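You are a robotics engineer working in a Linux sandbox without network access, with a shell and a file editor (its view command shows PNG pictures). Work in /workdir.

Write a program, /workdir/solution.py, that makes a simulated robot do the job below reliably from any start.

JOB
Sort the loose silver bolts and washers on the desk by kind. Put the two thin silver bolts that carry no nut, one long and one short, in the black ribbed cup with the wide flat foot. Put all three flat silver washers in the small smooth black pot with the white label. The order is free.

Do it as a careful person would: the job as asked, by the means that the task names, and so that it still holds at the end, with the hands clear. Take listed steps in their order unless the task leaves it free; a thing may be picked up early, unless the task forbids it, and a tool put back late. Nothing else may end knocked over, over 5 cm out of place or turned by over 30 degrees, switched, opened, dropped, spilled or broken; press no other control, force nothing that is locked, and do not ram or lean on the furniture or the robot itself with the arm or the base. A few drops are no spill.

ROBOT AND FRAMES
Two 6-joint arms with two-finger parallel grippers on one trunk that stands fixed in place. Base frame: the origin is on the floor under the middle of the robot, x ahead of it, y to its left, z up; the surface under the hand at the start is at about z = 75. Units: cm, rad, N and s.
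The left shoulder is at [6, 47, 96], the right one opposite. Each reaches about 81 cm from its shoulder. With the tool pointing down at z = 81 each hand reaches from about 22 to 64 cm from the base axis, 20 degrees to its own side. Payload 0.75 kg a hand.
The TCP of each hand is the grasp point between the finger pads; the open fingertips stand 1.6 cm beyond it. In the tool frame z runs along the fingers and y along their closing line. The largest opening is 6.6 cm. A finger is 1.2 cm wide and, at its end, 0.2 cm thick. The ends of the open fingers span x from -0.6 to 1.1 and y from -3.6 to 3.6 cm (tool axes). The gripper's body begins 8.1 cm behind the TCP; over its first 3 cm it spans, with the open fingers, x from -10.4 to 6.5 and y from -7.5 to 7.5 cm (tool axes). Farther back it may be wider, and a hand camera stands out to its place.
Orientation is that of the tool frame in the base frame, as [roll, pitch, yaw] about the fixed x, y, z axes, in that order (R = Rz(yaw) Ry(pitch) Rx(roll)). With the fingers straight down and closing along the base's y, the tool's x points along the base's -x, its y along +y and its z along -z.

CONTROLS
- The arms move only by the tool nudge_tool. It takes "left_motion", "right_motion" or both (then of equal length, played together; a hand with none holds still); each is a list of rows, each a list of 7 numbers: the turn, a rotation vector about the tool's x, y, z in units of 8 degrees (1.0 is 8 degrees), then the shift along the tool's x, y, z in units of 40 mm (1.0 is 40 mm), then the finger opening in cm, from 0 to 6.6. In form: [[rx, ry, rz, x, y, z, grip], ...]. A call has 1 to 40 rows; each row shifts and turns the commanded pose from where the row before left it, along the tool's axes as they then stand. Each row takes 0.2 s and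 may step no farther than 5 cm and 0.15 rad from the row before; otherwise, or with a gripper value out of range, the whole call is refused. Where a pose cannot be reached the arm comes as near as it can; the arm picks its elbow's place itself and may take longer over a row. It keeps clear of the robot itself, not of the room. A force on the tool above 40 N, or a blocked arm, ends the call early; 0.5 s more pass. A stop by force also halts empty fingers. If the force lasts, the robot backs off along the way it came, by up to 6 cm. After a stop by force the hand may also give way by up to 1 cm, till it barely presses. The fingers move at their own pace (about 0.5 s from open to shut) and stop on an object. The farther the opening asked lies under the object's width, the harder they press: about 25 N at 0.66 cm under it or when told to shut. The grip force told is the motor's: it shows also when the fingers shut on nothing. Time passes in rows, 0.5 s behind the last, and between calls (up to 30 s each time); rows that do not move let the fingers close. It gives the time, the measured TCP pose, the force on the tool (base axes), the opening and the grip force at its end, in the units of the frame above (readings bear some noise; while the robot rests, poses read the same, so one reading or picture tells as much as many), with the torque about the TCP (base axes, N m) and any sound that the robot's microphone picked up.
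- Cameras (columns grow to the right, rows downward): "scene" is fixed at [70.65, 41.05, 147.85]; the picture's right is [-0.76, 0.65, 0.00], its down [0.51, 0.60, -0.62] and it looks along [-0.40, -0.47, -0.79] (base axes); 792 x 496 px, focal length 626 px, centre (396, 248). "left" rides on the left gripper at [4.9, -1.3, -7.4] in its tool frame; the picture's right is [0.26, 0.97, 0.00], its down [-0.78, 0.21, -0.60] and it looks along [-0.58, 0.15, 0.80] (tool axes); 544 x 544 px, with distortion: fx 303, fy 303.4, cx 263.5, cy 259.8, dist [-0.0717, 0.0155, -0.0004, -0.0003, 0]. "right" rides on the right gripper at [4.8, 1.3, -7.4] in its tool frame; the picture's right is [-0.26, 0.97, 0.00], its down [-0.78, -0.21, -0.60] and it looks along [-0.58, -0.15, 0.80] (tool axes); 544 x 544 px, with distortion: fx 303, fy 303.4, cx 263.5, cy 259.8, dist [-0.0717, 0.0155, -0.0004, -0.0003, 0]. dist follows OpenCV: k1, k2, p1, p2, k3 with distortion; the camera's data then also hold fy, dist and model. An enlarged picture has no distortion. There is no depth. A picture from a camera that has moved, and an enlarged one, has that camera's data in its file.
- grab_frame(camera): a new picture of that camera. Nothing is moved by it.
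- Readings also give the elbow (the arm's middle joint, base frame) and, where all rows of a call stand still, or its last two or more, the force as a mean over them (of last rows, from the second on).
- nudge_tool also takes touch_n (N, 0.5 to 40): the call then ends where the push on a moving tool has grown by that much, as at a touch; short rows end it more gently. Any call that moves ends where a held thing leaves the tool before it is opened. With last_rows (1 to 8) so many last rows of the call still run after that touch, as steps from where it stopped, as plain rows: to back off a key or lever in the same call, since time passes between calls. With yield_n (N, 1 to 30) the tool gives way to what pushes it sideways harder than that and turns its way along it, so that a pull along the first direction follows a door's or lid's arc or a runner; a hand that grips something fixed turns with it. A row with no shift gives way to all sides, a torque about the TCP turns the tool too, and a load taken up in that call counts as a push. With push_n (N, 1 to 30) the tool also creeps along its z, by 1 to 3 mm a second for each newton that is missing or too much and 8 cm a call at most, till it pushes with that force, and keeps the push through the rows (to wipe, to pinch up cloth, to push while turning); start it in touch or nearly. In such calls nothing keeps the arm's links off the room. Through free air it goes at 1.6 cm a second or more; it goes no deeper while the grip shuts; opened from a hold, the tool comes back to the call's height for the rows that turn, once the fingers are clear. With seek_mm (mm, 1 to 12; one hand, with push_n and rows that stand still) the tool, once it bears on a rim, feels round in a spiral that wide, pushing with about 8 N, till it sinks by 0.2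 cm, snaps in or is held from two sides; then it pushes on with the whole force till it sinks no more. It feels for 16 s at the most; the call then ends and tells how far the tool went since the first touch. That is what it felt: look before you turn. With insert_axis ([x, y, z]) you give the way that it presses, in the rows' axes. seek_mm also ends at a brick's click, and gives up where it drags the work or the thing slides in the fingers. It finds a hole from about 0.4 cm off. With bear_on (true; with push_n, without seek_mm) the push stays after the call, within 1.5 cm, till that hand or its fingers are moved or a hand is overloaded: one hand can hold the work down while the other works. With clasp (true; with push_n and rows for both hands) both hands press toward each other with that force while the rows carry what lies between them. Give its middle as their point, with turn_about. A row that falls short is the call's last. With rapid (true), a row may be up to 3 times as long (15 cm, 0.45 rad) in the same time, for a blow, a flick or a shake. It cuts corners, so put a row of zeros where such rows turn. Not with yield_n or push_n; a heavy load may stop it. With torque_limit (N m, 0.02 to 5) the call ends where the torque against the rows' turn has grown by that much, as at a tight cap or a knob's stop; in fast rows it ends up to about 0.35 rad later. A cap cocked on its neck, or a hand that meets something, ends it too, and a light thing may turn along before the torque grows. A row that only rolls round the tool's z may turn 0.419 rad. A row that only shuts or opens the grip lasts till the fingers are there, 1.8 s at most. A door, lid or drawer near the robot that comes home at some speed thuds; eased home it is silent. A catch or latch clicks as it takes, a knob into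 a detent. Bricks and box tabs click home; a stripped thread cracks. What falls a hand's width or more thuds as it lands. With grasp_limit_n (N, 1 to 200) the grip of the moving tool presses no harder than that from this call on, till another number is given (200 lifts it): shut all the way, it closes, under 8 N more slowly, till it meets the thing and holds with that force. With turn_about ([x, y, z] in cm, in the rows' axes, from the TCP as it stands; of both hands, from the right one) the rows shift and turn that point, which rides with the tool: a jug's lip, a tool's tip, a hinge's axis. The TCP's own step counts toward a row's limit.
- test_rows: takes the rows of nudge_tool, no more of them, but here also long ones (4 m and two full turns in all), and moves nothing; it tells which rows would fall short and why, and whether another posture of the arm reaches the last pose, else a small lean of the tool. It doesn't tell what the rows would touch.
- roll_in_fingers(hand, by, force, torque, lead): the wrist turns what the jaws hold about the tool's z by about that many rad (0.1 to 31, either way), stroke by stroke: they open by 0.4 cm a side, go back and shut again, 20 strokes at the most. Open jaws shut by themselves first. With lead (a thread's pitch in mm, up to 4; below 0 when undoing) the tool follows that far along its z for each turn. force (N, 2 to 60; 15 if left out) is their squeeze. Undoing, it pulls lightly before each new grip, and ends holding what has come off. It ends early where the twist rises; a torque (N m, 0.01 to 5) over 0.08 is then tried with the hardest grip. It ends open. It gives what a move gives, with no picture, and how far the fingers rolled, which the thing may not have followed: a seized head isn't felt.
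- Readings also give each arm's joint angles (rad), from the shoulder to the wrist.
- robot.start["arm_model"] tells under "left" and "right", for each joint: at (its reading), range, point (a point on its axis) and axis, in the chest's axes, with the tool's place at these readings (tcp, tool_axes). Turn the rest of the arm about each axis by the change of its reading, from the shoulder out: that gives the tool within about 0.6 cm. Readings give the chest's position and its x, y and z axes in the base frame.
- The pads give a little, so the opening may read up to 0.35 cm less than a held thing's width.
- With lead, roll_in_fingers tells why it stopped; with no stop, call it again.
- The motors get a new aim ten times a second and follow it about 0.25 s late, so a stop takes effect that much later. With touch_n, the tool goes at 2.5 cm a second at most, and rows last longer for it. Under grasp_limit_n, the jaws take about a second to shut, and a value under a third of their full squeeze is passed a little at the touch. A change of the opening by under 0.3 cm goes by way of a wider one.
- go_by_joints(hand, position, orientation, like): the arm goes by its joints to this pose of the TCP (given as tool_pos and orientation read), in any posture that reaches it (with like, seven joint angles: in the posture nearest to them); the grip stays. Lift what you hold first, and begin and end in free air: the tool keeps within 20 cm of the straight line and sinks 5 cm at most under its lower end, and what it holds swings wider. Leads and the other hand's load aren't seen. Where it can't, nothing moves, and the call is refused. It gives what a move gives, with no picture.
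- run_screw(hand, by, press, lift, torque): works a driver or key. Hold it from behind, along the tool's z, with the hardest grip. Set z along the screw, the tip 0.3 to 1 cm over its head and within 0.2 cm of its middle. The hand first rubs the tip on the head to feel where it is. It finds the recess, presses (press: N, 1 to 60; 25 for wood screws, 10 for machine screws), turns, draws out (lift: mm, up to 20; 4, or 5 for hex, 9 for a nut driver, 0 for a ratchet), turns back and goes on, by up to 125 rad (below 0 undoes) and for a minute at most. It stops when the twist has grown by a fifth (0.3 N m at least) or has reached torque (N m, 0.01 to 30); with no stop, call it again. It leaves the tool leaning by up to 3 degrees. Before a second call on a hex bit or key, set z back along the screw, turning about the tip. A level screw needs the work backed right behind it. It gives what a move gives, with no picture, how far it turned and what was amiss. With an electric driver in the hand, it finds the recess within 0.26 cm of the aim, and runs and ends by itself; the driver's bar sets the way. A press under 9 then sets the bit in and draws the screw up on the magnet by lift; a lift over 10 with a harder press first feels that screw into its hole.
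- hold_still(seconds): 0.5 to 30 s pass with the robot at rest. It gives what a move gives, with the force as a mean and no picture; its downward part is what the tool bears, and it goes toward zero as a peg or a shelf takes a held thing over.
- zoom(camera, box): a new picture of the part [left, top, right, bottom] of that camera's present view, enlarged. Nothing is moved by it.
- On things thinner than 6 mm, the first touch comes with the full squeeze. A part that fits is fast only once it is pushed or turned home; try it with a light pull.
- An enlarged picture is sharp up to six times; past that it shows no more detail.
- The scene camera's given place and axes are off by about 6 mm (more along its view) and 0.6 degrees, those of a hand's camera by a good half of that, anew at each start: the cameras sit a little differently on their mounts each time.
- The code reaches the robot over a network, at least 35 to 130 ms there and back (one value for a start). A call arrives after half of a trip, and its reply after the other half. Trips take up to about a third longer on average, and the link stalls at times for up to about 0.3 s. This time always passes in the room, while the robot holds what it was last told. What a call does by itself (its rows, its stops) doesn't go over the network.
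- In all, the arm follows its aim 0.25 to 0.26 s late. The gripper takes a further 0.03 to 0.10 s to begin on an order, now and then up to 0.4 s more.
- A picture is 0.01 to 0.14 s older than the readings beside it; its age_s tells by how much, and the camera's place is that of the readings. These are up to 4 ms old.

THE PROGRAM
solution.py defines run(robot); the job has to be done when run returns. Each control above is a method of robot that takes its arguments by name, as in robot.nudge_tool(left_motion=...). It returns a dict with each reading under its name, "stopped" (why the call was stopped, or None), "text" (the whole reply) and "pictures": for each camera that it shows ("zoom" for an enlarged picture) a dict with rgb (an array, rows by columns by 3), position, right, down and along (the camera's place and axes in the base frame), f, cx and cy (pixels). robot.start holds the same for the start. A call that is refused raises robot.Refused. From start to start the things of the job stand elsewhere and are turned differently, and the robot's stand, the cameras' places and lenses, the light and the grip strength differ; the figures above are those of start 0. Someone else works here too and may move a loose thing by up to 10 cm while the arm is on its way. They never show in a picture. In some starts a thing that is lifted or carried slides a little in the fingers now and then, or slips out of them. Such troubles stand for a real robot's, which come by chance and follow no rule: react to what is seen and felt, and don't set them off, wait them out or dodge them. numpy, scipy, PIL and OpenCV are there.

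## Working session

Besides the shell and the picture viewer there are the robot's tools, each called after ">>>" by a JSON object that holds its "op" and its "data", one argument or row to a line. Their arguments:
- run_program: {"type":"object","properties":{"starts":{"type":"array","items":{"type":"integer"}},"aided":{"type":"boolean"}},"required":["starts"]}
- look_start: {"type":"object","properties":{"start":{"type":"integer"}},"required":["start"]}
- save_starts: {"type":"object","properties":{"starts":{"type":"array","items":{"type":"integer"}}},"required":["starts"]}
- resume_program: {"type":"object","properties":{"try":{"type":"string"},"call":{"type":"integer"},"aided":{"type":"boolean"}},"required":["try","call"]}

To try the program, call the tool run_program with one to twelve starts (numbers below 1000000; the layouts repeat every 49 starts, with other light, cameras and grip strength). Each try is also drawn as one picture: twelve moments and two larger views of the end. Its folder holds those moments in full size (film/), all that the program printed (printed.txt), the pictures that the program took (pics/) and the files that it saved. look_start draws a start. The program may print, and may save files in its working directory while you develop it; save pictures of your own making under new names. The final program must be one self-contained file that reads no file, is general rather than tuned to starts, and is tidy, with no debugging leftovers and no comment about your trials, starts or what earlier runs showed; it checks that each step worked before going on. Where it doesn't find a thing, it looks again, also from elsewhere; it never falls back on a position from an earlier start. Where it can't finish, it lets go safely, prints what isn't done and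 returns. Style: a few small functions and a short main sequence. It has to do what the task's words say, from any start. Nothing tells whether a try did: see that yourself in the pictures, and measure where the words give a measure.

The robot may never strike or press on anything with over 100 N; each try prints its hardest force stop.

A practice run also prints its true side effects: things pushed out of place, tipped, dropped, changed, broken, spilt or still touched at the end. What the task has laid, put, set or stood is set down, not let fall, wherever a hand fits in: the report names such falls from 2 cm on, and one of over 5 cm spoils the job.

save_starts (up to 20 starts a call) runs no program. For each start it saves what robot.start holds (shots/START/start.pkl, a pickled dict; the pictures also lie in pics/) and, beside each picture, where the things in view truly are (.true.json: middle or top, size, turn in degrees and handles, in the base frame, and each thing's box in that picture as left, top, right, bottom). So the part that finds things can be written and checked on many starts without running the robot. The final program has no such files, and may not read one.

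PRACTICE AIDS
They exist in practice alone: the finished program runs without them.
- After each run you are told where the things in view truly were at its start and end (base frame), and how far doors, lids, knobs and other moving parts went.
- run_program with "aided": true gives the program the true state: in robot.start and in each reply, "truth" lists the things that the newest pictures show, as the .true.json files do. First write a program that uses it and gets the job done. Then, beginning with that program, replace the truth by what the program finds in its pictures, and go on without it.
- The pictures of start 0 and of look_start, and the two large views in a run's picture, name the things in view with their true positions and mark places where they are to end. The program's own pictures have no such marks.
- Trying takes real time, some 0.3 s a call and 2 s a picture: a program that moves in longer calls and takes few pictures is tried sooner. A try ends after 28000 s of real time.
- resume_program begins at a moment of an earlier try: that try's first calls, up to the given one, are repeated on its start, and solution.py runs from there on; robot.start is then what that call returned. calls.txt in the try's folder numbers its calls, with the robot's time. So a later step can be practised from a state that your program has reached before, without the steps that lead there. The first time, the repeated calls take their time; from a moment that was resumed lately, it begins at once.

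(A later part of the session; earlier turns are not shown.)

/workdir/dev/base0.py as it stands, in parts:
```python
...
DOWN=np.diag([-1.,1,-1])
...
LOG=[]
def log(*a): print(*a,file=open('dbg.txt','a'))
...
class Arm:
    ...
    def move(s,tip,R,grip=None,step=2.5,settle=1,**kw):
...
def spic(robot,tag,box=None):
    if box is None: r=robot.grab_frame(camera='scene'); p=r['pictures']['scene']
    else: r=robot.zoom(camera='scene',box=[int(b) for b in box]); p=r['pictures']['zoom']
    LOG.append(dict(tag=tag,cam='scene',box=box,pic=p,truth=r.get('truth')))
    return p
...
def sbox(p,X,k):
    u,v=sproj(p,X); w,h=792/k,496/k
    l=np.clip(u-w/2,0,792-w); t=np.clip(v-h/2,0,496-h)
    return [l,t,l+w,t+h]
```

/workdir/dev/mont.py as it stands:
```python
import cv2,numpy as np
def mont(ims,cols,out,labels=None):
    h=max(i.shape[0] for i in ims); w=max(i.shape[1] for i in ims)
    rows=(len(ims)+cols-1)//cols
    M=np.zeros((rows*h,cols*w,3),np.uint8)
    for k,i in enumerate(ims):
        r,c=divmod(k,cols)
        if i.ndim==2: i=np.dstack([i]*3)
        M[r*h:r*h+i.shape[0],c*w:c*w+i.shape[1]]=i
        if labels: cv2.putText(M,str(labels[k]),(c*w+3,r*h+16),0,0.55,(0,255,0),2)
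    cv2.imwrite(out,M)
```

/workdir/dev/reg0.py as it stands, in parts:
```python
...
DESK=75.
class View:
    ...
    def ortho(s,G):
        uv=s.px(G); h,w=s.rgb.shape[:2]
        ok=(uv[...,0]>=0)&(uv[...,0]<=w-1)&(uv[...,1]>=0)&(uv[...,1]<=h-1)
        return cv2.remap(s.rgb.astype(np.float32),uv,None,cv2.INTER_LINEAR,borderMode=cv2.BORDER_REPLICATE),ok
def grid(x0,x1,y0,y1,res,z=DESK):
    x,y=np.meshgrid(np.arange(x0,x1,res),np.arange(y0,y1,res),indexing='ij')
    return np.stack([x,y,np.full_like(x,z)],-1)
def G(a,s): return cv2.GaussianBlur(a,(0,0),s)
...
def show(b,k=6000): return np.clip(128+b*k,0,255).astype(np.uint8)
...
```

View /workdir/dev/a.png

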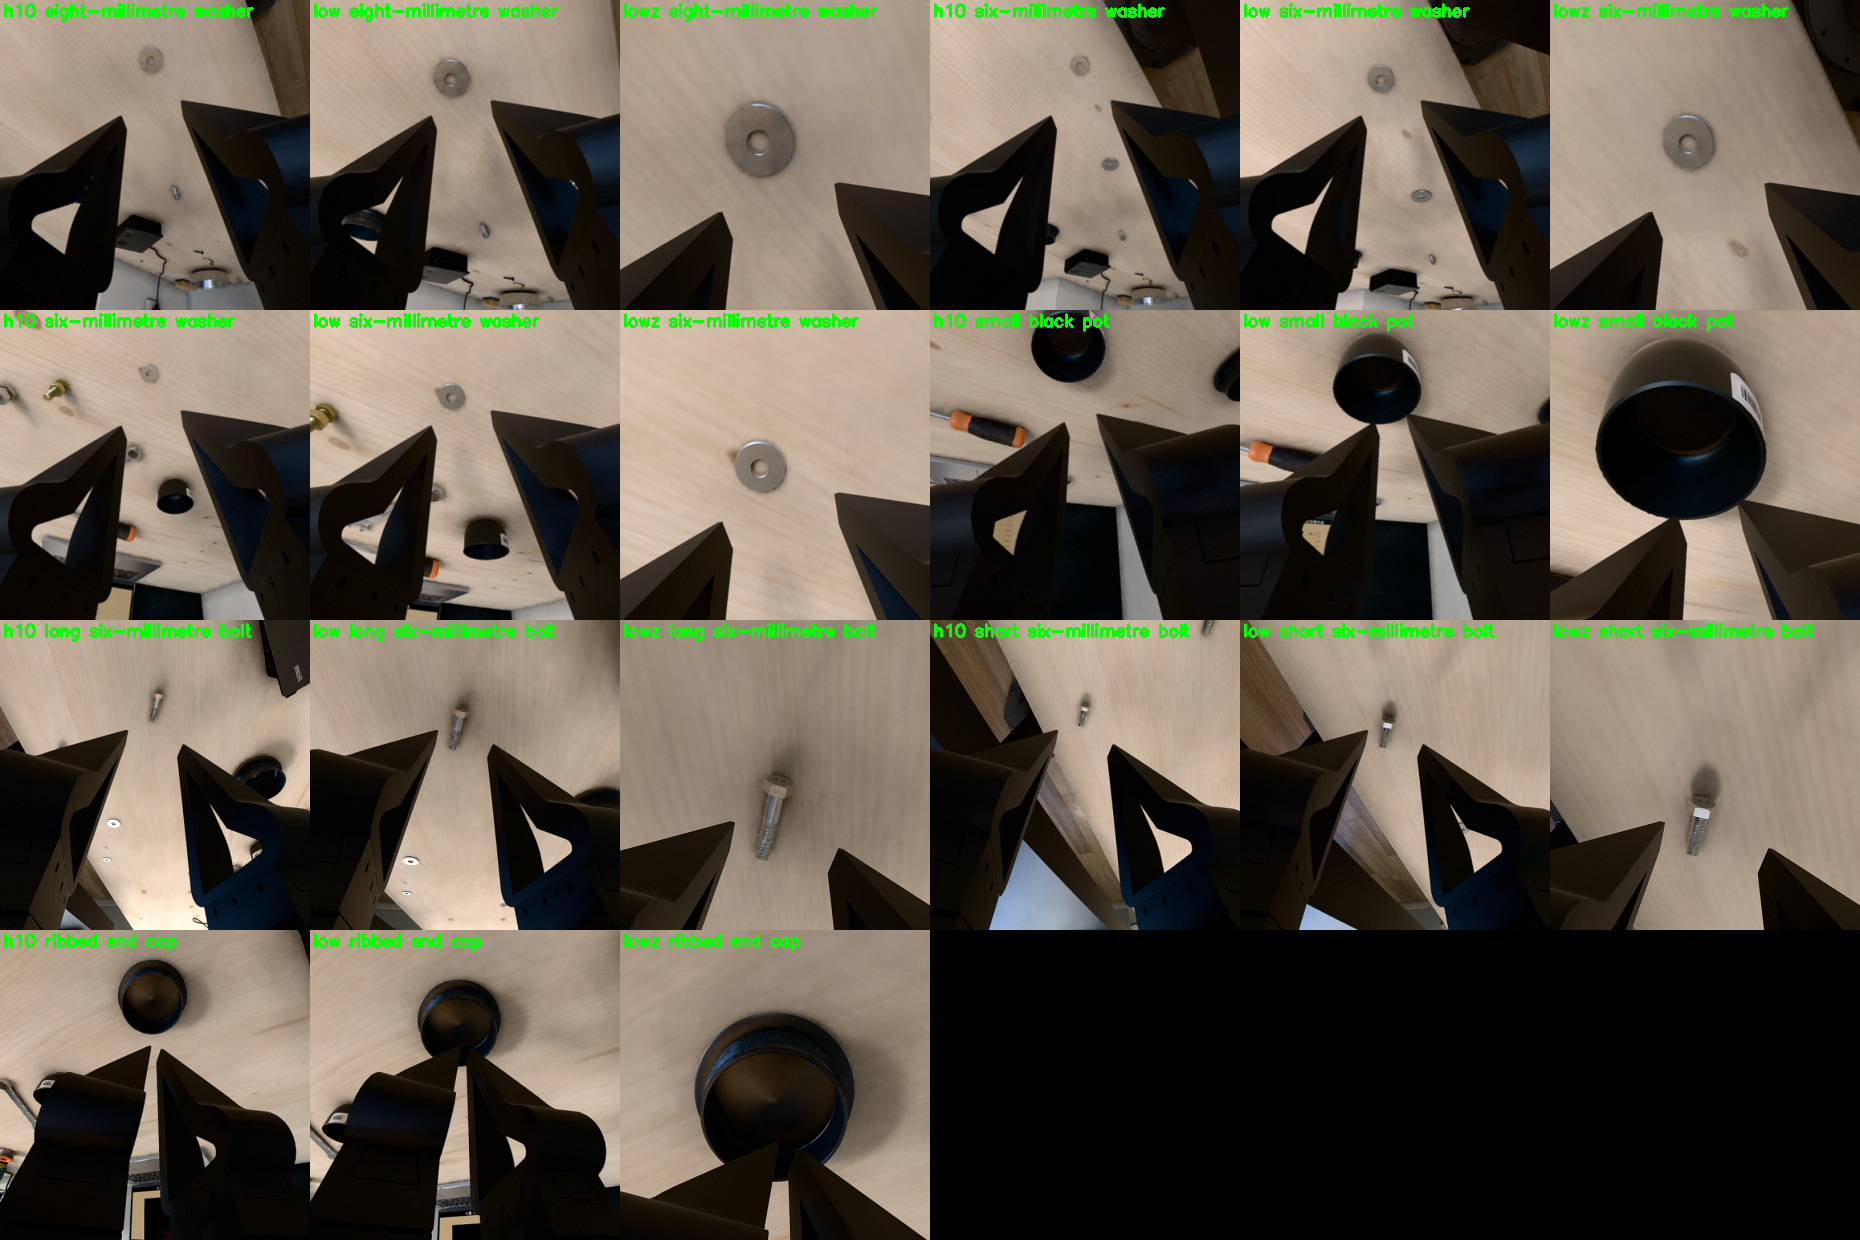

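```bash
cd /workdir; python3 dev/reg0.py 003_start1 003_start9 004_start13 004_start17
```

```text
(no output)
```

View /workdir/dev/a.png

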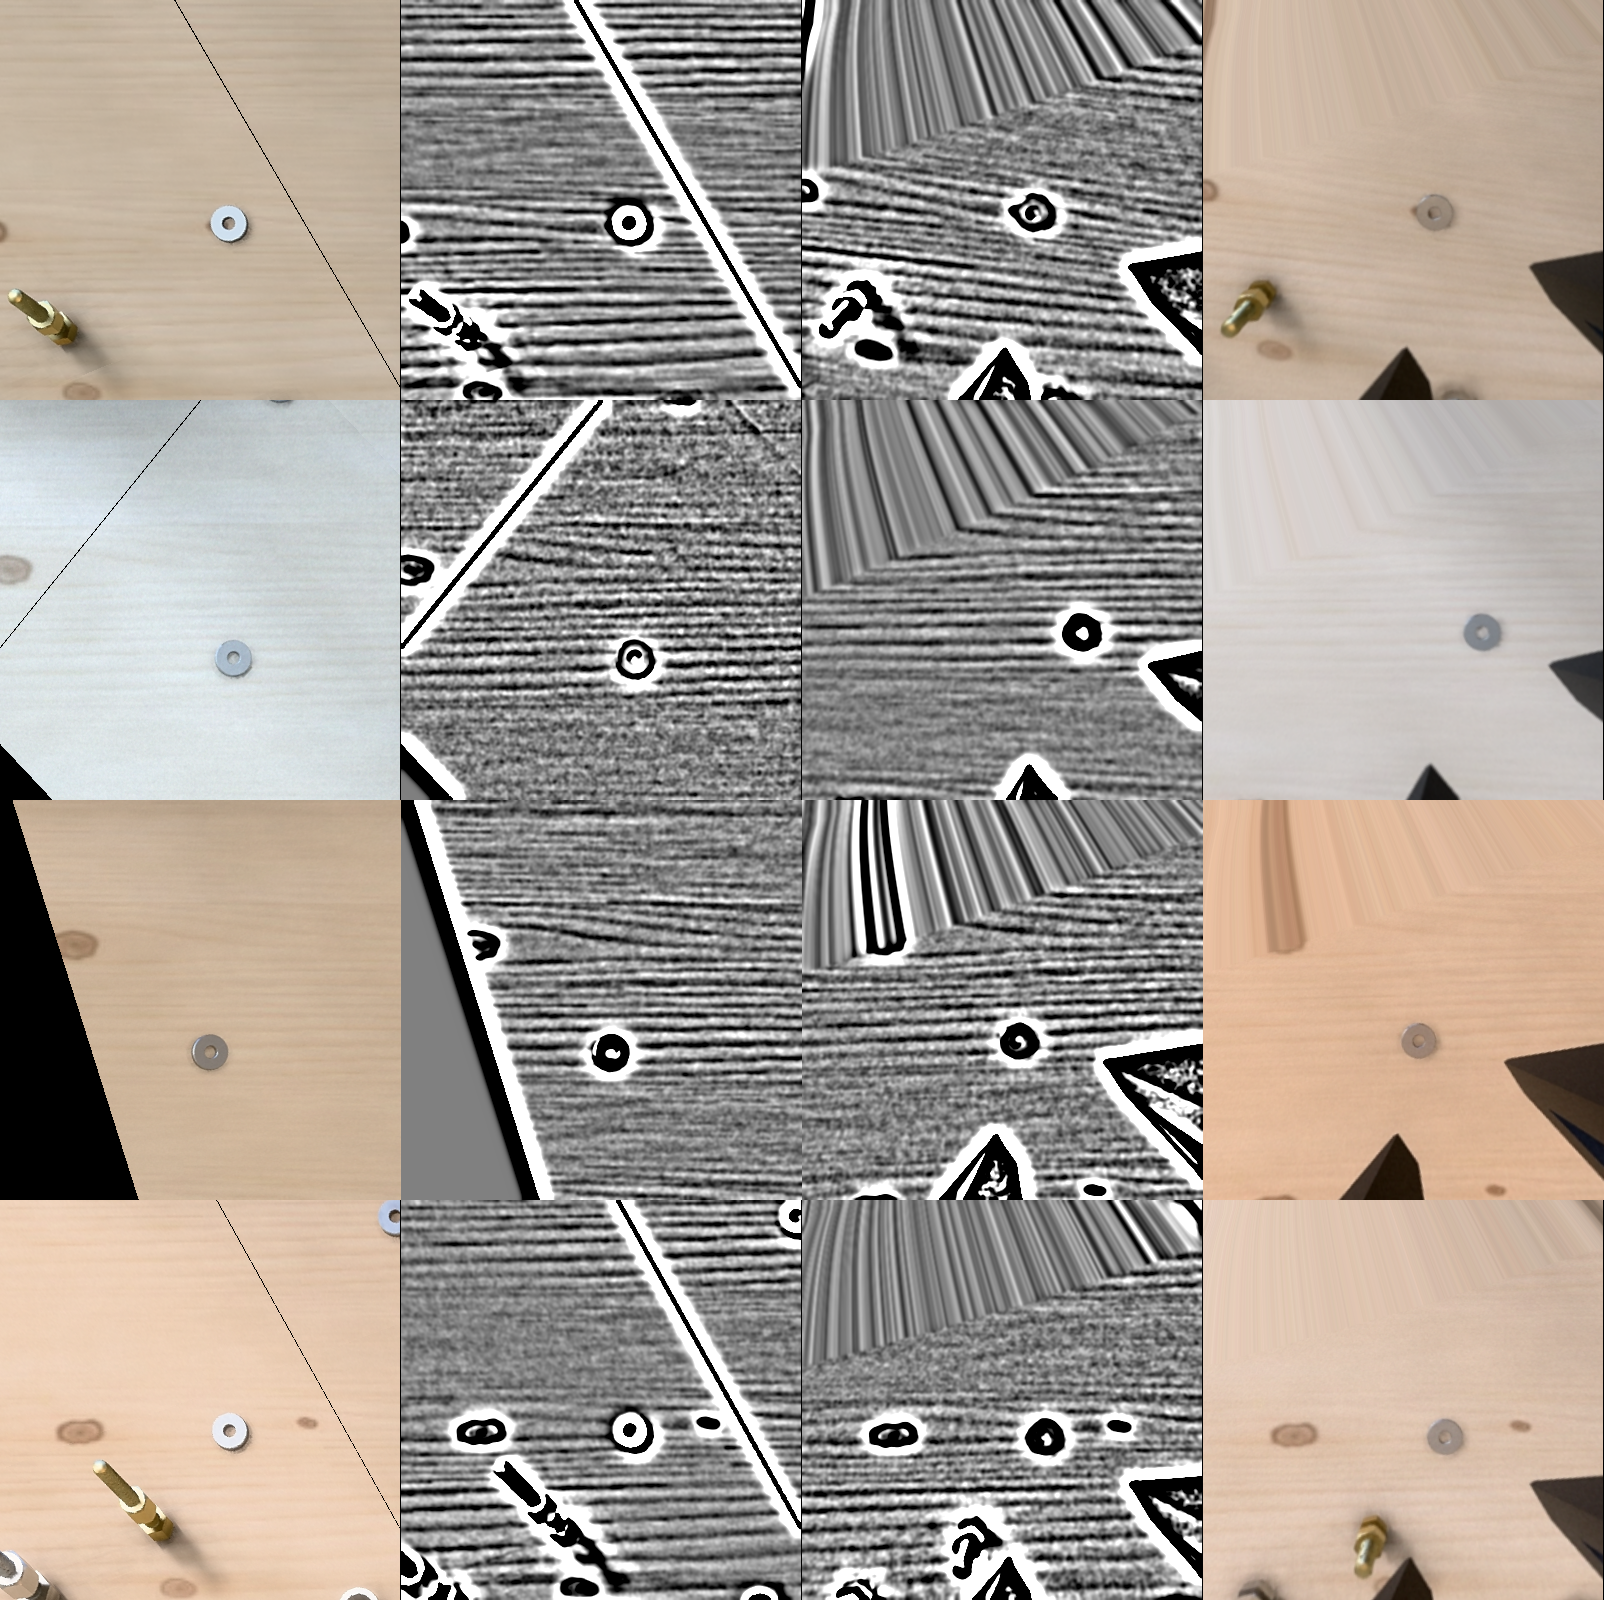

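```bash
cd /workdir; cat > dev/reg1.py <<'E'
from reg0 import *
import time
from scipy.optimize import least_squares
from scipy.ndimage import map_coordinates
RES=0.05
X0,Y0=10.,-60.
FULL=grid(X0,85,Y0,60,RES).astype(np.float32)
def turn(v): return Rot.from_rotvec(v).as_matrix()
def grain(im,ok):
    l=np.log(im+5)@np.float32([0.2,0.3,0.5])
    b=cv2.GaussianBlur(l,(0,0),sigmaX=2.0,sigmaY=1.1)-G(l,4)
    edge=np.abs(G(l,1.0)-G(l,2.5))>0.025
    bad=~ok|edge|(l<np.percentile(l[ok],90)-0.9)
    good=cv2.erode((~bad).astype(np.uint8),np.ones((11,11),np.uint8)).astype(np.float32)
    b=b*good
    rms=np.sqrt(G(b*b,10)/(G(good,10)+1e-3)+0.002**2)
    return b/rms,good>0
def build(pics):
    M=np.zeros(FULL.shape[:2],np.float32); K=np.zeros(M.shape,bool); C=np.zeros(FULL.shape,np.uint8)
    for p in pics:
        v=View(p)
        ok=v.ortho(FULL[::10,::10])[1]
        if ok.sum()<10: continue
        r,c=np.nonzero(ok); sl=np.s_[max(0,r.min()*10-10):r.max()*10+10,max(0,c.min()*10-10):c.max()*10+10]
        o,ok=v.ortho(FULL[sl]); g,good=grain(o,ok)
        M[sl][good]=g[good];K[sl]|=good;C[sl][ok]=o[ok]
    return M,K,C
def moved(view,th,P,pivot):
    """where desk points P as seen from the pose really lie if the pose is off by th"""
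    R=turn(th[:3]); t=pivot+R@(view.t-pivot)+th[3:6]
    d=(P-view.t)@R.T
    return t[:2]+d[:,:2]*((DESK-t[2])/d[:,2:3])
def apply(view,th,pivot):
    R=turn(th[:3]); return View(view.p,R@view.R,pivot+R@(view.t-pivot)+th[3:6]),pivot+th[3:6]
SIG=np.array([.05,.05,.05,1.,1.,.7])
def window(view,M):
    h=view.t[2]-DESK; c=view.t[:2]+view.R[:2,2]*h*0.5; r=min(max(h*1.0,11),20)
    i0,j0=((c-r-[X0,Y0])/RES).astype(int).clip(0); i1,j1=((c+r-[X0,Y0])/RES).astype(int)
    g=FULL[i0:i1,j0:j1]
    o,ok=view.ortho(g)
    F,good=grain(o,ok&(np.linalg.norm(g-view.t,axis=-1)<max(2.2*h,20)))
    return g,F,good,i0,j0
def coarse(view,pivot,M,K,rad,rng):
    g,F,good,i0,j0=window(view,M)
    n=32; R=int(rad/RES/2)
    Fs=F[::2,::2]; Mp=np.pad(M,2*R)[i0::2,j0::2]; gs=good[::2,::2]&K[i0:i0+F.shape[0]:2,j0:j0+F.shape[1]:2]
    S=[];P=[]
    for i in range(0,Fs.shape[0]-n,24):
        for j in range(0,Fs.shape[1]-n,24):
            if gs[i:i+n,j:j+n].mean()>0.4:
                S.append(cv2.matchTemplate(Mp[i:i+n+2*R,j:j+n+2*R],Fs[i:i+n,j:j+n],cv2.TM_CCORR)/n/n); P.append(g[2*i+n,2*j+n])
    if len(S)<5: return np.zeros(6),0
    S=np.array(S);P=np.array(P,float);N=len(S)
    J=np.stack([(moved(view,e*1e-3,P,pivot)-P[:,:2])/1e-3 for e in np.diag(SIG)],-1)
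    flat=S.reshape(N,-1)
    pk=(np.stack(np.unravel_index(flat.argmax(1),S.shape[1:]),-1)-R)*RES*2
    w=np.array([1/0.06,1/0.7])
    Jw=J*w[:,None]; A=np.einsum('nki,nkj->nij',Jw,Jw); b=np.einsum('nki,nk->ni',Jw,pk*w)
    pr=np.maximum(flat.max(1),1e-3)**3
    pick=rng.choice(N,(3000,5),p=pr/pr.sum())
    H=np.linalg.solve(A[pick].sum(1)+np.eye(6),b[pick].sum(1)[...,None])[...,0]
    d=np.rint(np.einsum('nki,hi->hnk',J,H)/RES/2).astype(int)+R
    ins=((d>=0)&(d<=2*R)).all(-1); d=d.clip(0,2*R)
    sc=(S[np.arange(N),d[...,0],d[...,1]]*ins).mean(1)-0.001*(H**2).sum(1)
    return H[sc.argmax()]*SIG,sc.max()
def fine(view,pivot,M,K,aff=0.0):
    g,F,good,i0,j0=window(view,M)
    m=(good&K[i0:i0+F.shape[0],j0:j0+F.shape[1]]); m[1::2]=0; m[:,1::3]=0;m[:,2::3]=0
    P=g[m].astype(float);f=F[m]
    if len(f)<500: return np.zeros(8),0,0
    def samp(v):
        q=moved(view,v[:6]*SIG,P,pivot)
        q=q+(q-pivot[:2])@np.array([[0,v[6]],[v[6],v[7]]])*aff
        return map_coordinates(M,((q-[X0,Y0])/RES).T,order=1,output=float)
    s=least_squares(lambda v:np.r_[samp(v-10)-f,(v-10)*3],np.full(8,10.),diff_step=1e-3,max_nfev=25,ftol=1e-5)
    v=s.x-10
    return np.r_[v[:6]*SIG,v[6:]*aff],np.corrcoef(samp(v),f)[0,1],len(f)*6*RES*RES
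def locate(p,pivot,M,K,aff=0.):
    rng=np.random.default_rng(0); best=None
    for yaw in (0,-.07,.07):
        v,pv=apply(View(p),np.array([0,0,yaw,0,0,0]),pivot)
        for rad in(4,2):
            th,sc=coarse(v,pv,M,K,rad,rng); v,pv=apply(v,th,pv)
        th,q,area=fine(v,pv,M,K,aff); v,pv=apply(v,th,pv)
        if best is None or q>best[0]: best=(q,v,pv,area,yaw,th[6:])
        if q>0.55: break
    return best
if __name__=='__main__':
    for run in sys.argv[1:]:
        L=pickle.load(open(f'runs/{run}/log.pkl','rb'))
        t=time.time();M,K,C=build([e['pic'] for e in L if e['tag']=='tile']); print(run,time.time()-t)
        cv2.imwrite('dev/map.png',show(M,50)); cv2.imwrite('dev/mapc.png',C[...,::-1])
        for e in L:
            if e['tag'].split()[0] in('h10','low'):
                t=time.time()
                q,v,pv,area,yaw,a=locate(e['pic'],e['p'],M,K,0.02)
                rv=Rot.from_matrix(v.R@View(e['pic']).R.T).as_rotvec(degrees=True)
                print(e['tag'][:16].ljust(16),'q %.2f A %3d y %.2f'%(q,area,yaw),'rot',rv,'tool',e['R'].T@rv,'d',pv-e['p'],a*100,'%.1fs'%(time.time()-t))
E
python3 dev/reg1.py 003_start1 003_start9 004_start13
```

```text
003_start1 1.0358920097351074
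h10 eight-millim q 0.79 A 500 y 0.00 rot [ 0.45 -4.55  6.29] tool [ 3.79 -2.6  -6.28] d [-0.75  1.28  0.11] [0.21 0.05] 1.6s
low eight-millim q 0.86 A 190 y 0.00 rot [ 0.58 -4.47  6.85] tool [ 3.59 -2.68 -6.87] d [-0.83  1.33  0.01] [0.32 0.53] 0.5s
h10 six-millimet q 0.81 A 418 y 0.00 rot [ 0.73 -3.81  7.29] tool [ 3.07 -2.61 -7.21] d [-0.73  1.13  0.24] [ 0.02 -0.1 ] 1.1s
low six-millimet q 0.82 A 173 y 0.00 rot [ 0.73 -3.44  8.39] tool [ 2.48 -2.43 -8.41] d [-0.93  1.06  0.16] [ 1.33 -0.42] 1.1s
h10 six-millimet q 0.82 A 465 y 0.00 rot [-1.75 -4.35  6.88] tool [ 3.8  -2.66 -6.91] d [-0.39  0.38  0.21] [ 0.24 -0.06] 1.3s
low six-millimet q 0.89 A 178 y 0.00 rot [-1.49 -4.21  7.15] tool [ 3.43 -2.69 -7.21] d [-0.49  0.42  0.13] [-0.19  0.05] 0.3s
h10 small black  q 0.87 A 257 y 0.00 rot [-4.06 -4.49  5.42] tool [ 3.28 -1.37 -7.31] d [-0.51  0.93  0.89] [ 0.69 -0.39] 1.0s
low small black  q 0.88 A 174 y 0.00 rot [-3.47 -4.82  6.12] tool [ 3.03 -1.98 -7.72] d [-0.6   0.8   0.67] [1.12 0.02] 1.3s
h10 long six-mil q 0.88 A 513 y 0.00 rot [ 2.06  1.32 -1.96] tool [1.91 1.52 1.96] d [-0.32  1.37  0.55] [ 0.23 -0.06] 1.7s
low long six-mil q 0.86 A 218 y 0.00 rot [ 2.04  1.38 -2.18] tool [1.98 1.45 2.18] d [-0.38  1.27  0.5 ] [0.28 0.33] 1.0s
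h10 short six-mi q 0.89 A 381 y 0.00 rot [ 2.15  0.71 -2.25] tool [1.74 1.45 2.25] d [-0.08  1.53  0.63] [0.13 0.04] 1.0s
low short six-mi q 0.88 A 196 y 0.00 rot [ 2.12  0.91 -2.55] tool [1.93 1.25 2.56] d [-0.14  1.44  0.57] [0.04 0.27] 0.7s
h10 ribbed end c q 0.88 A 286 y 0.00 rot [ 2.53  0.87 -1.36] tool [-1.16  2.26  1.6 ] d [-0.9   0.79  0.28] [0.   0.07] 0.8s
low ribbed end c q 0.87 A 183 y 0.00 rot [ 2.51  0.99 -1.36] tool [-1.16  2.33  1.53] d [-0.89  0.76  0.34] [ 0.2  -0.16] 0.6s
003_start9 1.6497554779052734
h10 eight-millim q 0.75 A 473 y 0.00 rot [-4.74 -0.85 -0.59] tool [2.72 3.97 0.58] d [ 2.21 -1.52 -0.27] [0.12 0.15] 1.4s
low eight-millim q 0.77 A 177 y 0.00 rot [-4.31 -0.62  0.2 ] tool [ 2.34  3.67 -0.24] d [ 2.13 -1.52 -0.28] [0.36 0.29] 0.4s
h10 six-millimet q 0.75 A 430 y 0.00 rot [-4.37  0.8   0.39] tool [ 1.63  4.14 -0.35] d [ 2.3  -1.68 -0.08] [0.06 0.03] 0.8s
low six-millimet q 0.68 A 159 y 0.00 rot [-4.66  0.76  0.39] tool [ 1.81  4.36 -0.42] d [ 2.15 -1.52 -0.3 ] [ 0.22 -0.08] 0.4s
h10 six-millimet q 0.82 A 469 y 0.00 rot [-4.5   1.37 -0.1 ] tool [2.58 3.93 0.12] d [ 1.71 -1.26 -0.32] [ 0.12 -0.05] 1.6s
low six-millimet q 0.82 A 219 y 0.00 rot [-4.37  1.65  0.32] tool [ 2.32  4.05 -0.32] d [ 1.64 -1.15 -0.29] [0.27 0.23] 0.7s
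h10 small black  q 0.68 A 232 y 0.00 rot [-3.65  3.2  -1.11] tool [1.28 4.77 0.61] d [ 1.51 -0.19 -0.58] [0.18 0.09] 0.7s
low small black  q 0.82 A  89 y 0.00 rot [-3.51  1.83 -0.07] tool [ 1.47  3.62 -0.65] d [ 1.4  -0.53 -0.9 ] [1.37 0.86] 0.4s
h10 long six-mil q 0.73 A 532 y 0.00 rot [-1.71  0.27  2.73] tool [ 1.72 -0.21 -2.73] d [ 0.23 -0.27  0.05] [0.08 0.06] 1.6s
low long six-mil q 0.75 A 201 y 0.00 rot [-1.65  0.16  3.02] tool [ 1.59 -0.33 -3.04] d [ 0.23 -0.31  0.01] [0.35 0.38] 0.6s
h10 short six-mi q 0.72 A 427 y 0.00 rot [-1.35  0.98  2.75] tool [ 0.2  -1.65 -2.75] d [ 0.77 -0.27  0.1 ] [0.03 0.27] 1.7s
low short six-mi q 0.74 A 194 y 0.00 rot [-1.38  0.69  2.93] tool [-0.08 -1.52 -2.95] d [ 0.69 -0.27  0.04] [0.24 0.56] 0.6s
h10 ribbed end c q 0.60 A 311 y 0.00 rot [-1.45  0.19  2.71] tool [ 1.29 -0.69 -2.71] d [0.32 0.1  0.11] [ 0.17 -0.13] 0.8s
low ribbed end c q 0.60 A 174 y 0.00 rot [-1.67  0.03  2.68] tool [ 1.35 -0.95 -2.69] d [0.26 0.17 0.02] [ 0.1  -0.07] 0.9s
004_start13 1.085146188735962
h10 eight-millim q 0.78 A 533 y 0.00 rot [ 2.43  1.27 -1.19] tool [-2.43 -1.27  1.19] d [ 0.47 -1.06  0.76] [ 0.22 -0.2 ] 1.5s
low eight-millim q 0.82 A 219 y 0.00 rot [ 2.37  1.05 -1.5 ] tool [-2.19 -1.34  1.53] d [ 0.49 -0.97  0.79] [ 0.15 -0.23] 1.3s
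h10 six-millimet q 0.82 A 433 y 0.00 rot [ 2.43  1.09 -1.47] tool [-2.26 -1.44  1.43] d [ 0.49 -0.89  0.75] [-0.07 -0.51] 1.2s
low six-millimet q 0.83 A 199 y 0.00 rot [ 2.34  0.99 -1.77] tool [-2.06 -1.42  1.81] d [ 0.48 -0.86  0.81] [-0.16 -0.22] 0.6s
h10 six-millimet q 0.85 A 349 y 0.00 rot [ 2.39  0.14 -1.44] tool [-2.09 -1.22  1.4 ] d [ 0.51 -0.83  0.61] [ 0.02 -0.42] 0.7s
low six-millimet q 0.89 A 172 y 0.00 rot [ 2.18  0.06 -1.62] tool [-1.81 -1.17  1.65] d [ 0.53 -0.88  0.65] [ 0.11 -0.98] 0.4s
h10 small black  q 0.82 A 402 y 0.00 rot [ 2.57  0.51 -0.68] tool [-2.19 -1.26  0.98] d [ 0.28 -1.46  0.64] [ 0.   -0.06] 1.4s
low small black  q 0.85 A 228 y 0.00 rot [ 2.51  0.73 -0.93] tool [-2.31 -1.04  1.11] d [ 0.31 -1.38  0.74] [-0.07 -0.06] 0.7s
h10 long six-mil q 0.72 A 451 y 0.00 rot [-0.88  1.96  0.16] tool [ 1.89 -1.   -0.16] d [ 1.11 -1.87  0.33] [0.11 0.17] 1.4s
low long six-mil q 0.74 A 180 y 0.00 rot [-0.67  1.84  0.31] tool [ 1.79 -0.79 -0.34] d [ 1.14 -1.92  0.43] [-0.11 -0.09] 0.8s
h10 short six-mi q 0.67 A 524 y 0.00 rot [-0.67  2.39 -0.43] tool [2.45 0.43 0.4 ] d [ 1.2  -1.32  0.4 ] [-0.07  0.08] 1.6s
low short six-mi q 0.76 A 226 y 0.00 rot [-0.44  2.05  0.01] tool [ 2.04  0.49 -0.04] d [ 1.19 -1.32  0.47] [ 0.05 -0.21] 0.9s
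h10 ribbed end c q 0.67 A 283 y 0.00 rot [-1.52  1.93 -0.29] tool [2.37 0.68 0.27] d [ 0.88 -1.97  0.33] [-0.11 -0.11] 1.0s
low ribbed end c q 0.69 A 157 y 0.00 rot [-1.54  2.01 -0.02] tool [ 2.42  0.74 -0.02] d [ 0.9  -1.97  0.41] [ 0.06 -0.42] 0.8s
```

```bash
cd /workdir; (python3 dev/reg1.py 003_start2 004_start0 004_start3 004_start7 > dev/r1.txt &  python3 dev/reg1.py 004_start8 004_start12 004_start14 004_start17 > dev/r2.txt; wait); cat dev/r1.txt dev/r2.txt | python3 -c "
import sys,re,numpy as np
np.set_printoptions(precision=2,suppress=True,linewidth=200)
prev=None;D=[]
for l in sys.stdin:
    m=re.search(r'q (\S+) A +(\d+) y (\S+) rot \[(.*?)\] tool \[(.*?)\] d \[(.*?)\]',l)
    if not m: print(l.strip()); continue
    v=np.array((m[4]+' '+m[6]).split(),float)
    if l.startswith('h10'): prev=(v,l)
    else:
        d=v-prev[0]; D.append(d)
        if np.abs(d[:2]).max()>0.7 or np.abs(d[3:]).max()>0.25: print(prev[1].strip());print(l.strip())
    if float(m[1])<0.6 or m[3]!='0.00': print('LOW',l.strip())
print(np.std(D,0))
"; python3 -c "
import sys,pickle,glob;sys.path.insert(0,'dev')
from mont import *
ims=[]
for r in ['003_start1','003_start9','004_start0']:
    L=pickle.load(open(f'runs/{r}/log.pkl','rb'))
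    ims+=[e['pic']['rgb'][60:400,:,::-1] for e in L[:2]]
mont(ims,2,'dev/a.png')"
```

```text
003_start2 0.6190042495727539
h10 eight-millim q 0.79 A 369 y 0.00 rot [-0.52 -1.49  0.23] tool [ 1.58  0.04 -0.23] d [ 1.76  0.88 -0.56] [0.21 0.26] 1.1s
low eight-millim q 0.82 A 131 y 0.00 rot [-0.47 -0.34  0.25] tool [ 0.46  0.34 -0.25] d [ 1.78  0.77 -0.21] [-0.09 -0.96] 0.8s
004_start0 2.469730854034424
004_start3 1.7569084167480469
h10 eight-millim q 0.81 A 331 y 0.00 rot [-1.58  1.52  2.1 ] tool [-1.51  1.95 -1.77] d [-0.51  0.51  0.21] [ 0.48 -0.39] 1.7s
low eight-millim q 0.79 A 106 y 0.00 rot [-1.74  1.38  1.76] tool [-1.19  2.06 -1.54] d [-0.62  0.7  -0.07] [ 0.2  -0.24] 1.6s
h10 small black  q 0.87 A 157 y 0.00 rot [-1.44  1.26  1.36] tool [-0.71  1.91 -1.18] d [ 0.37  0.69 -0.12] [-0.22 -0.3 ] 1.4s
low small black  q 0.83 A  60 y 0.00 rot [-2.33  3.1   0.74] tool [-0.72  3.87 -0.33] d [0.28 0.89 0.25] [0.39 1.2 ] 0.5s
004_start7 1.3212671279907227
LOW h10 long six-mil q 0.52 A 514 y 0.07 rot [-1.72  3.19  2.92] tool [-1.58  3.21 -2.98] d [ 0.16  0.43 -0.01] [0.22 0.46] 8.2s
LOW low long six-mil q 0.58 A 208 y 0.00 rot [-1.48  2.94  3.45] tool [-1.54  2.84 -3.51] d [0.19 0.51 0.07] [0.24 0.46] 0.9s
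LOW h10 short six-mi q 0.57 A 462 y 0.00 rot [-1.23  3.65  2.8 ] tool [-0.51  3.79 -2.84] d [0.18 0.47 0.05] [0.03 0.13] 1.5s
004_start8 1.4163434505462646
004_start12 1.2760720252990723
004_start14 0.7987256050109863
h10 short six-mi q 0.74 A 505 y 0.00 rot [-0.85  1.97 -3.79] tool [1.63 1.41 3.79] d [ 1.07  0.61 -0.58] [-0.03 -0.03] 2.4s
low short six-mi q 0.78 A 214 y 0.00 rot [-0.62  2.1  -3.25] tool [1.5  1.64 3.22] d [ 1.08  0.61 -0.3 ] [ 0.27 -0.19] 1.2s
h10 ribbed end c q 0.70 A  41 y 0.00 rot [ 2.28 -0.03 -0.81] tool [-0.32  1.66  1.73] d [ 0.93  0.77 -0.46] [0.14 0.68] 0.5s
low ribbed end c q 0.11 A  13 y 0.07 rot [0.52 2.09 4.38] tool [-2.9   1.78 -3.51] d [-0.44  0.05  0.75] [ 0.41 -0.22] 1.2s
LOW low ribbed end c q 0.11 A  13 y 0.07 rot [0.52 2.09 4.38] tool [-2.9   1.78 -3.51] d [-0.44  0.05  0.75] [ 0.41 -0.22] 1.2s
004_start17 1.0628325939178467
[0.32 0.47 0.74 0.18 0.12 0.2 ]
```

View /workdir/dev/a.png

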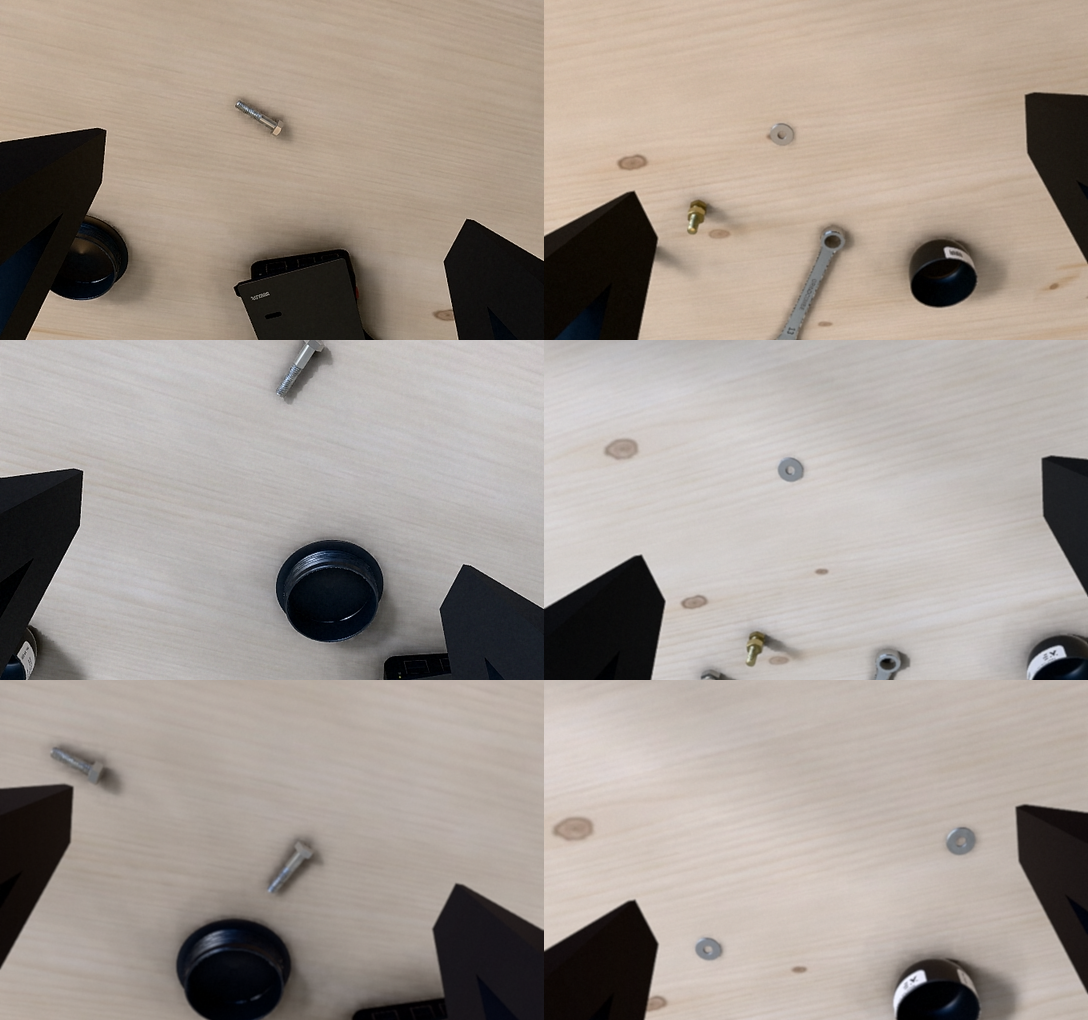

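```bash
cd /workdir; cat dev/base0.py > solution.py; cat >> solution.py <<'E'
def run(robot):
    L,R=Arm(robot,'left'),Arm(robot,'right')
    L.move([17,25,102],turn([0,0,-0.5])@DOWN)
    S=spic(robot,'full')
    c=np.array([47,-10,84.])
    d=c-S['position']; d/=np.linalg.norm(d)
    z=np.array([0,0,-1.]); z-=d*(z@d); z/=np.linalg.norm(z)
    Rf=np.array([d,np.cross(z,d),z]).T
    R.move(c+[0,0,6],Rf,2.4); R.move(c,Rf,2.4,settle=3)
    spic(robot,'front',sbox(S,c-3*z,4))
    Rs=Rf@turn([0,0,-np.pi/2])
    R.move(c,Rs,0.0,settle=3)
    spic(robot,'side',sbox(S,c-3*z,4))
    spic(robot,'full')
    pickle.dump(LOG,open('log.pkl','wb'))
E
cat > dev/fing.py <<'E'
from reg0 import *
ims=[]
for run in ['003_start1','004_start13']:
    L=pickle.load(open(f'runs/{run}/log.pkl','rb'))
    for e in L[:2]+[e for e in L if e['tag'].startswith('lowz six')][1:2]:
        v=View(e['pic']); v=View(e['pic'],e['R'].T@v.R,e['R'].T@(v.t-e['p']))
        print(e['cam'],v.t)
        g=grid(-2,2,-4.5,4.5,0.0125,1.6)
        o=v.ortho(g)[0][...,::-1]; o=(255*(o/255)**0.5).astype(np.uint8).copy()
        for k in range(0,720,40): cv2.line(o,(k,0),(k,320),(0,160,0) if k!=360 else (0,0,255))
        for k in range(0,320,40): cv2.line(o,(0,k),(720,k),(0,160,0) if k!=160 else (0,0,255))
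        ims.append(o)
mont(ims,2,'dev/b.png')
E
python3 dev/fing.py
```

```text
left [ 4.89 -1.36 -7.42]
right [ 4.88  1.32 -7.38]
right [ 4.84  1.29 -7.4 ]
left [ 4.92 -1.14 -7.41]
right [ 4.83  1.28 -7.38]
right [ 4.84  1.29 -7.4 ]
```

>>> {"op": "run_program", "data": {
  "starts": [14],
  "aided": true
}}

```text
start 14: the program ran to its end; ended at 11 s after 8 calls; force stops 0; side effects: none; picture: runs/005_start14/film.png
truly, at the start (base frame, cm): long six-millimetre bolt middle [48.7, 18.6, 75.4], turned -160.0 degrees; ribbed end cap middle [56.0, -6.9, 76.2], turned 8.0 degrees; short six-millimetre bolt middle [40.3, 4.5, 75.4], turned 154.0 degrees; eight-millimetre washer middle [32.3, 0.2, 75.1], turned 56.0 degrees; small black pot middle [54.4, -15.8, 76.7], turned -160.0 degrees; six-millimetre washer middle [40.4, -5.8, 75.1], turned -100.0 degrees; six-millimetre washer middle [48.1, -20.6, 75.1], turned -82.0 degrees; vented controller lid middle [60.9, 27.8, 78.4], turned -61.0 degrees; yellow bolt middle [56.5, -29.0, 76.8], turned -78.0 degrees; yellow nut middle [56.5, -29.0, 76.4], turned -78.0 degrees; black controller box middle [61.6, 28.1, 76.6], turned -69.0 degrees; big silver bolt middle [60.0, -35.0, 77.1], turned -78.0 degrees; big silver nut middle [60.0, -35.0, 76.5], turned -78.0 degrees
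truly, at the end (base frame, cm): long six-millimetre bolt middle [48.7, 18.6, 75.4], turned -160.0 degrees; ribbed end cap middle [56.0, -6.9, 76.2], turned 8.0 degrees; short six-millimetre bolt middle [40.3, 4.5, 75.4], turned 154.0 degrees; eight-millimetre washer middle [32.3, 0.2, 75.1], turned 56.0 degrees; small black pot middle [54.4, -15.8, 76.7], turned -160.0 degrees; six-millimetre washer middle [40.4, -5.8, 75.1], turned -100.0 degrees; six-millimetre washer middle [48.1, -20.6, 75.1], turned -82.0 degrees; yellow bolt middle [56.5, -29.0, 76.8], turned -78.0 degrees; yellow nut middle [56.5, -29.0, 76.4], turned -78.0 degrees; medium spanner middle [68.0, -22.0, 75.4], turned -28.0 degrees; big silver bolt middle [60.0, -35.0, 77.1], turned -78.0 degrees; big silver nut middle [60.0, -35.0, 76.5], turned -78.0 degrees; cross screwdriver middle [82.0, -20.0, 76.5], turned -90.0 degrees; vented controller lid middle [60.9, 27.8, 78.4], turned -61.0 degrees; black controller box middle [61.6, 28.1, 76.6], turned -69.0 degrees
```

View /workdir/dev/b.png

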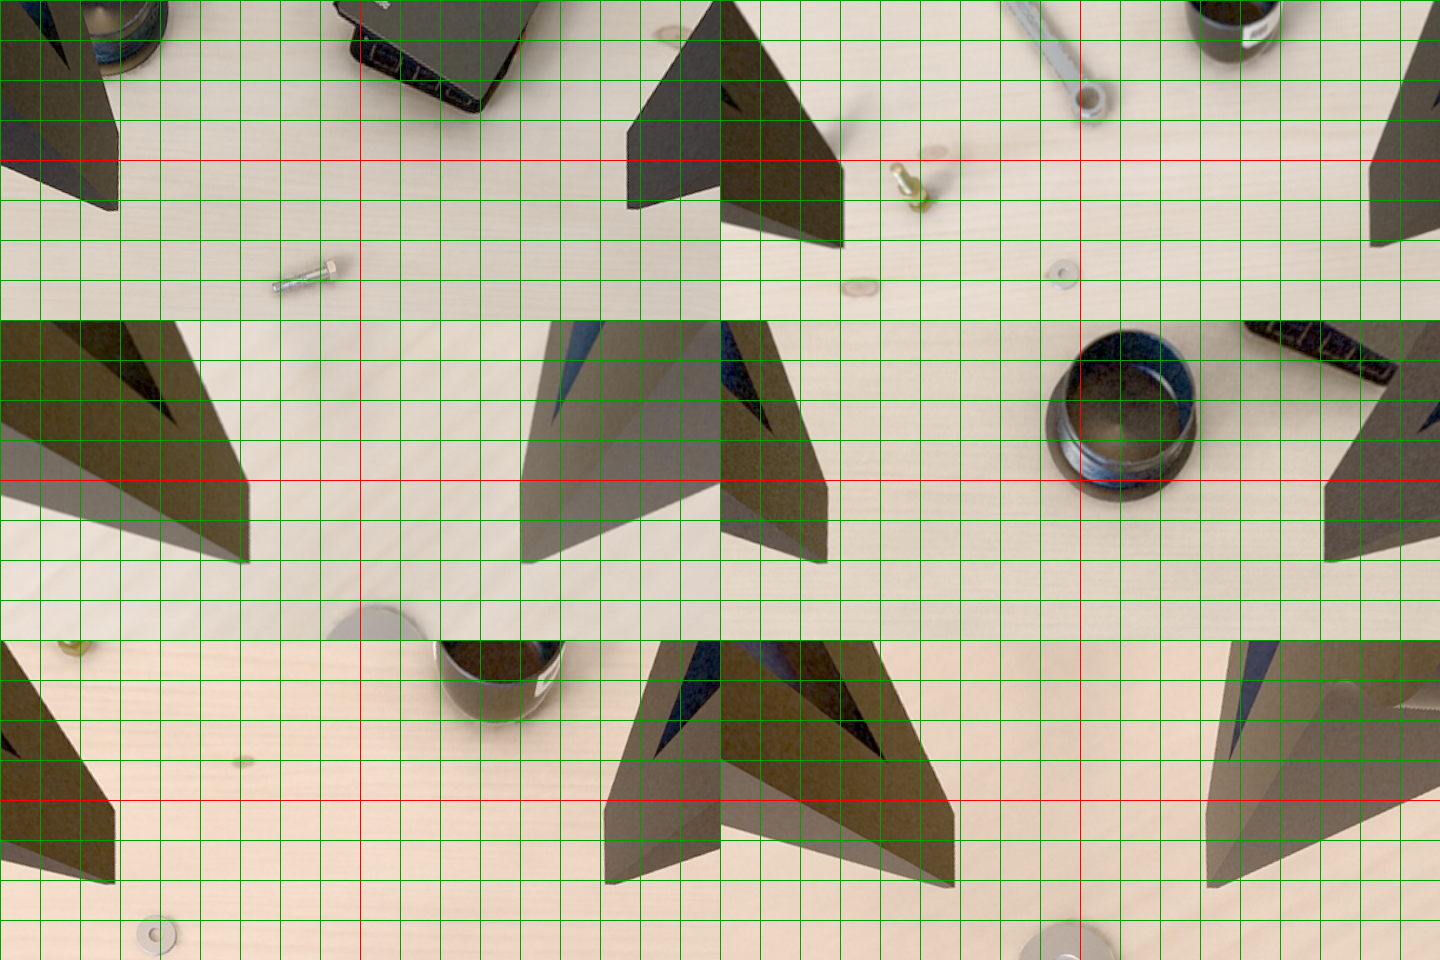

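```bash
cd /workdir; cat > dev/fing2.py <<'E'
from reg0 import *
L=pickle.load(open('runs/005_start14/log.pkl','rb'))
ims=[]
for e in L[1:3]:
    v=View(e['pic']); c=np.array([47,-10,84.]); d=c-v.t; d/=np.linalg.norm(d)
    z=np.array([0,0,-1.]); z-=d*(z@d); z/=np.linalg.norm(z); y=np.cross(z,d)
    a,b=np.meshgrid(np.arange(-8,2,0.0125),np.arange(-5,5,0.0125),indexing='ij')
    o=v.ortho(c+a[...,None]*z+b[...,None]*y)[0][...,::-1];o=(255*(o/255)**0.5).astype(np.uint8).copy()
    for k in range(0,800,80): cv2.line(o,(k,0),(k,800),(0,160,0)); cv2.line(o,(0,k),(800,k),(0,160,0))
    ims.append(o)
mont(ims,2,'dev/b.png')
E
python3 dev/fing2.py
```

```text
(no output)
```

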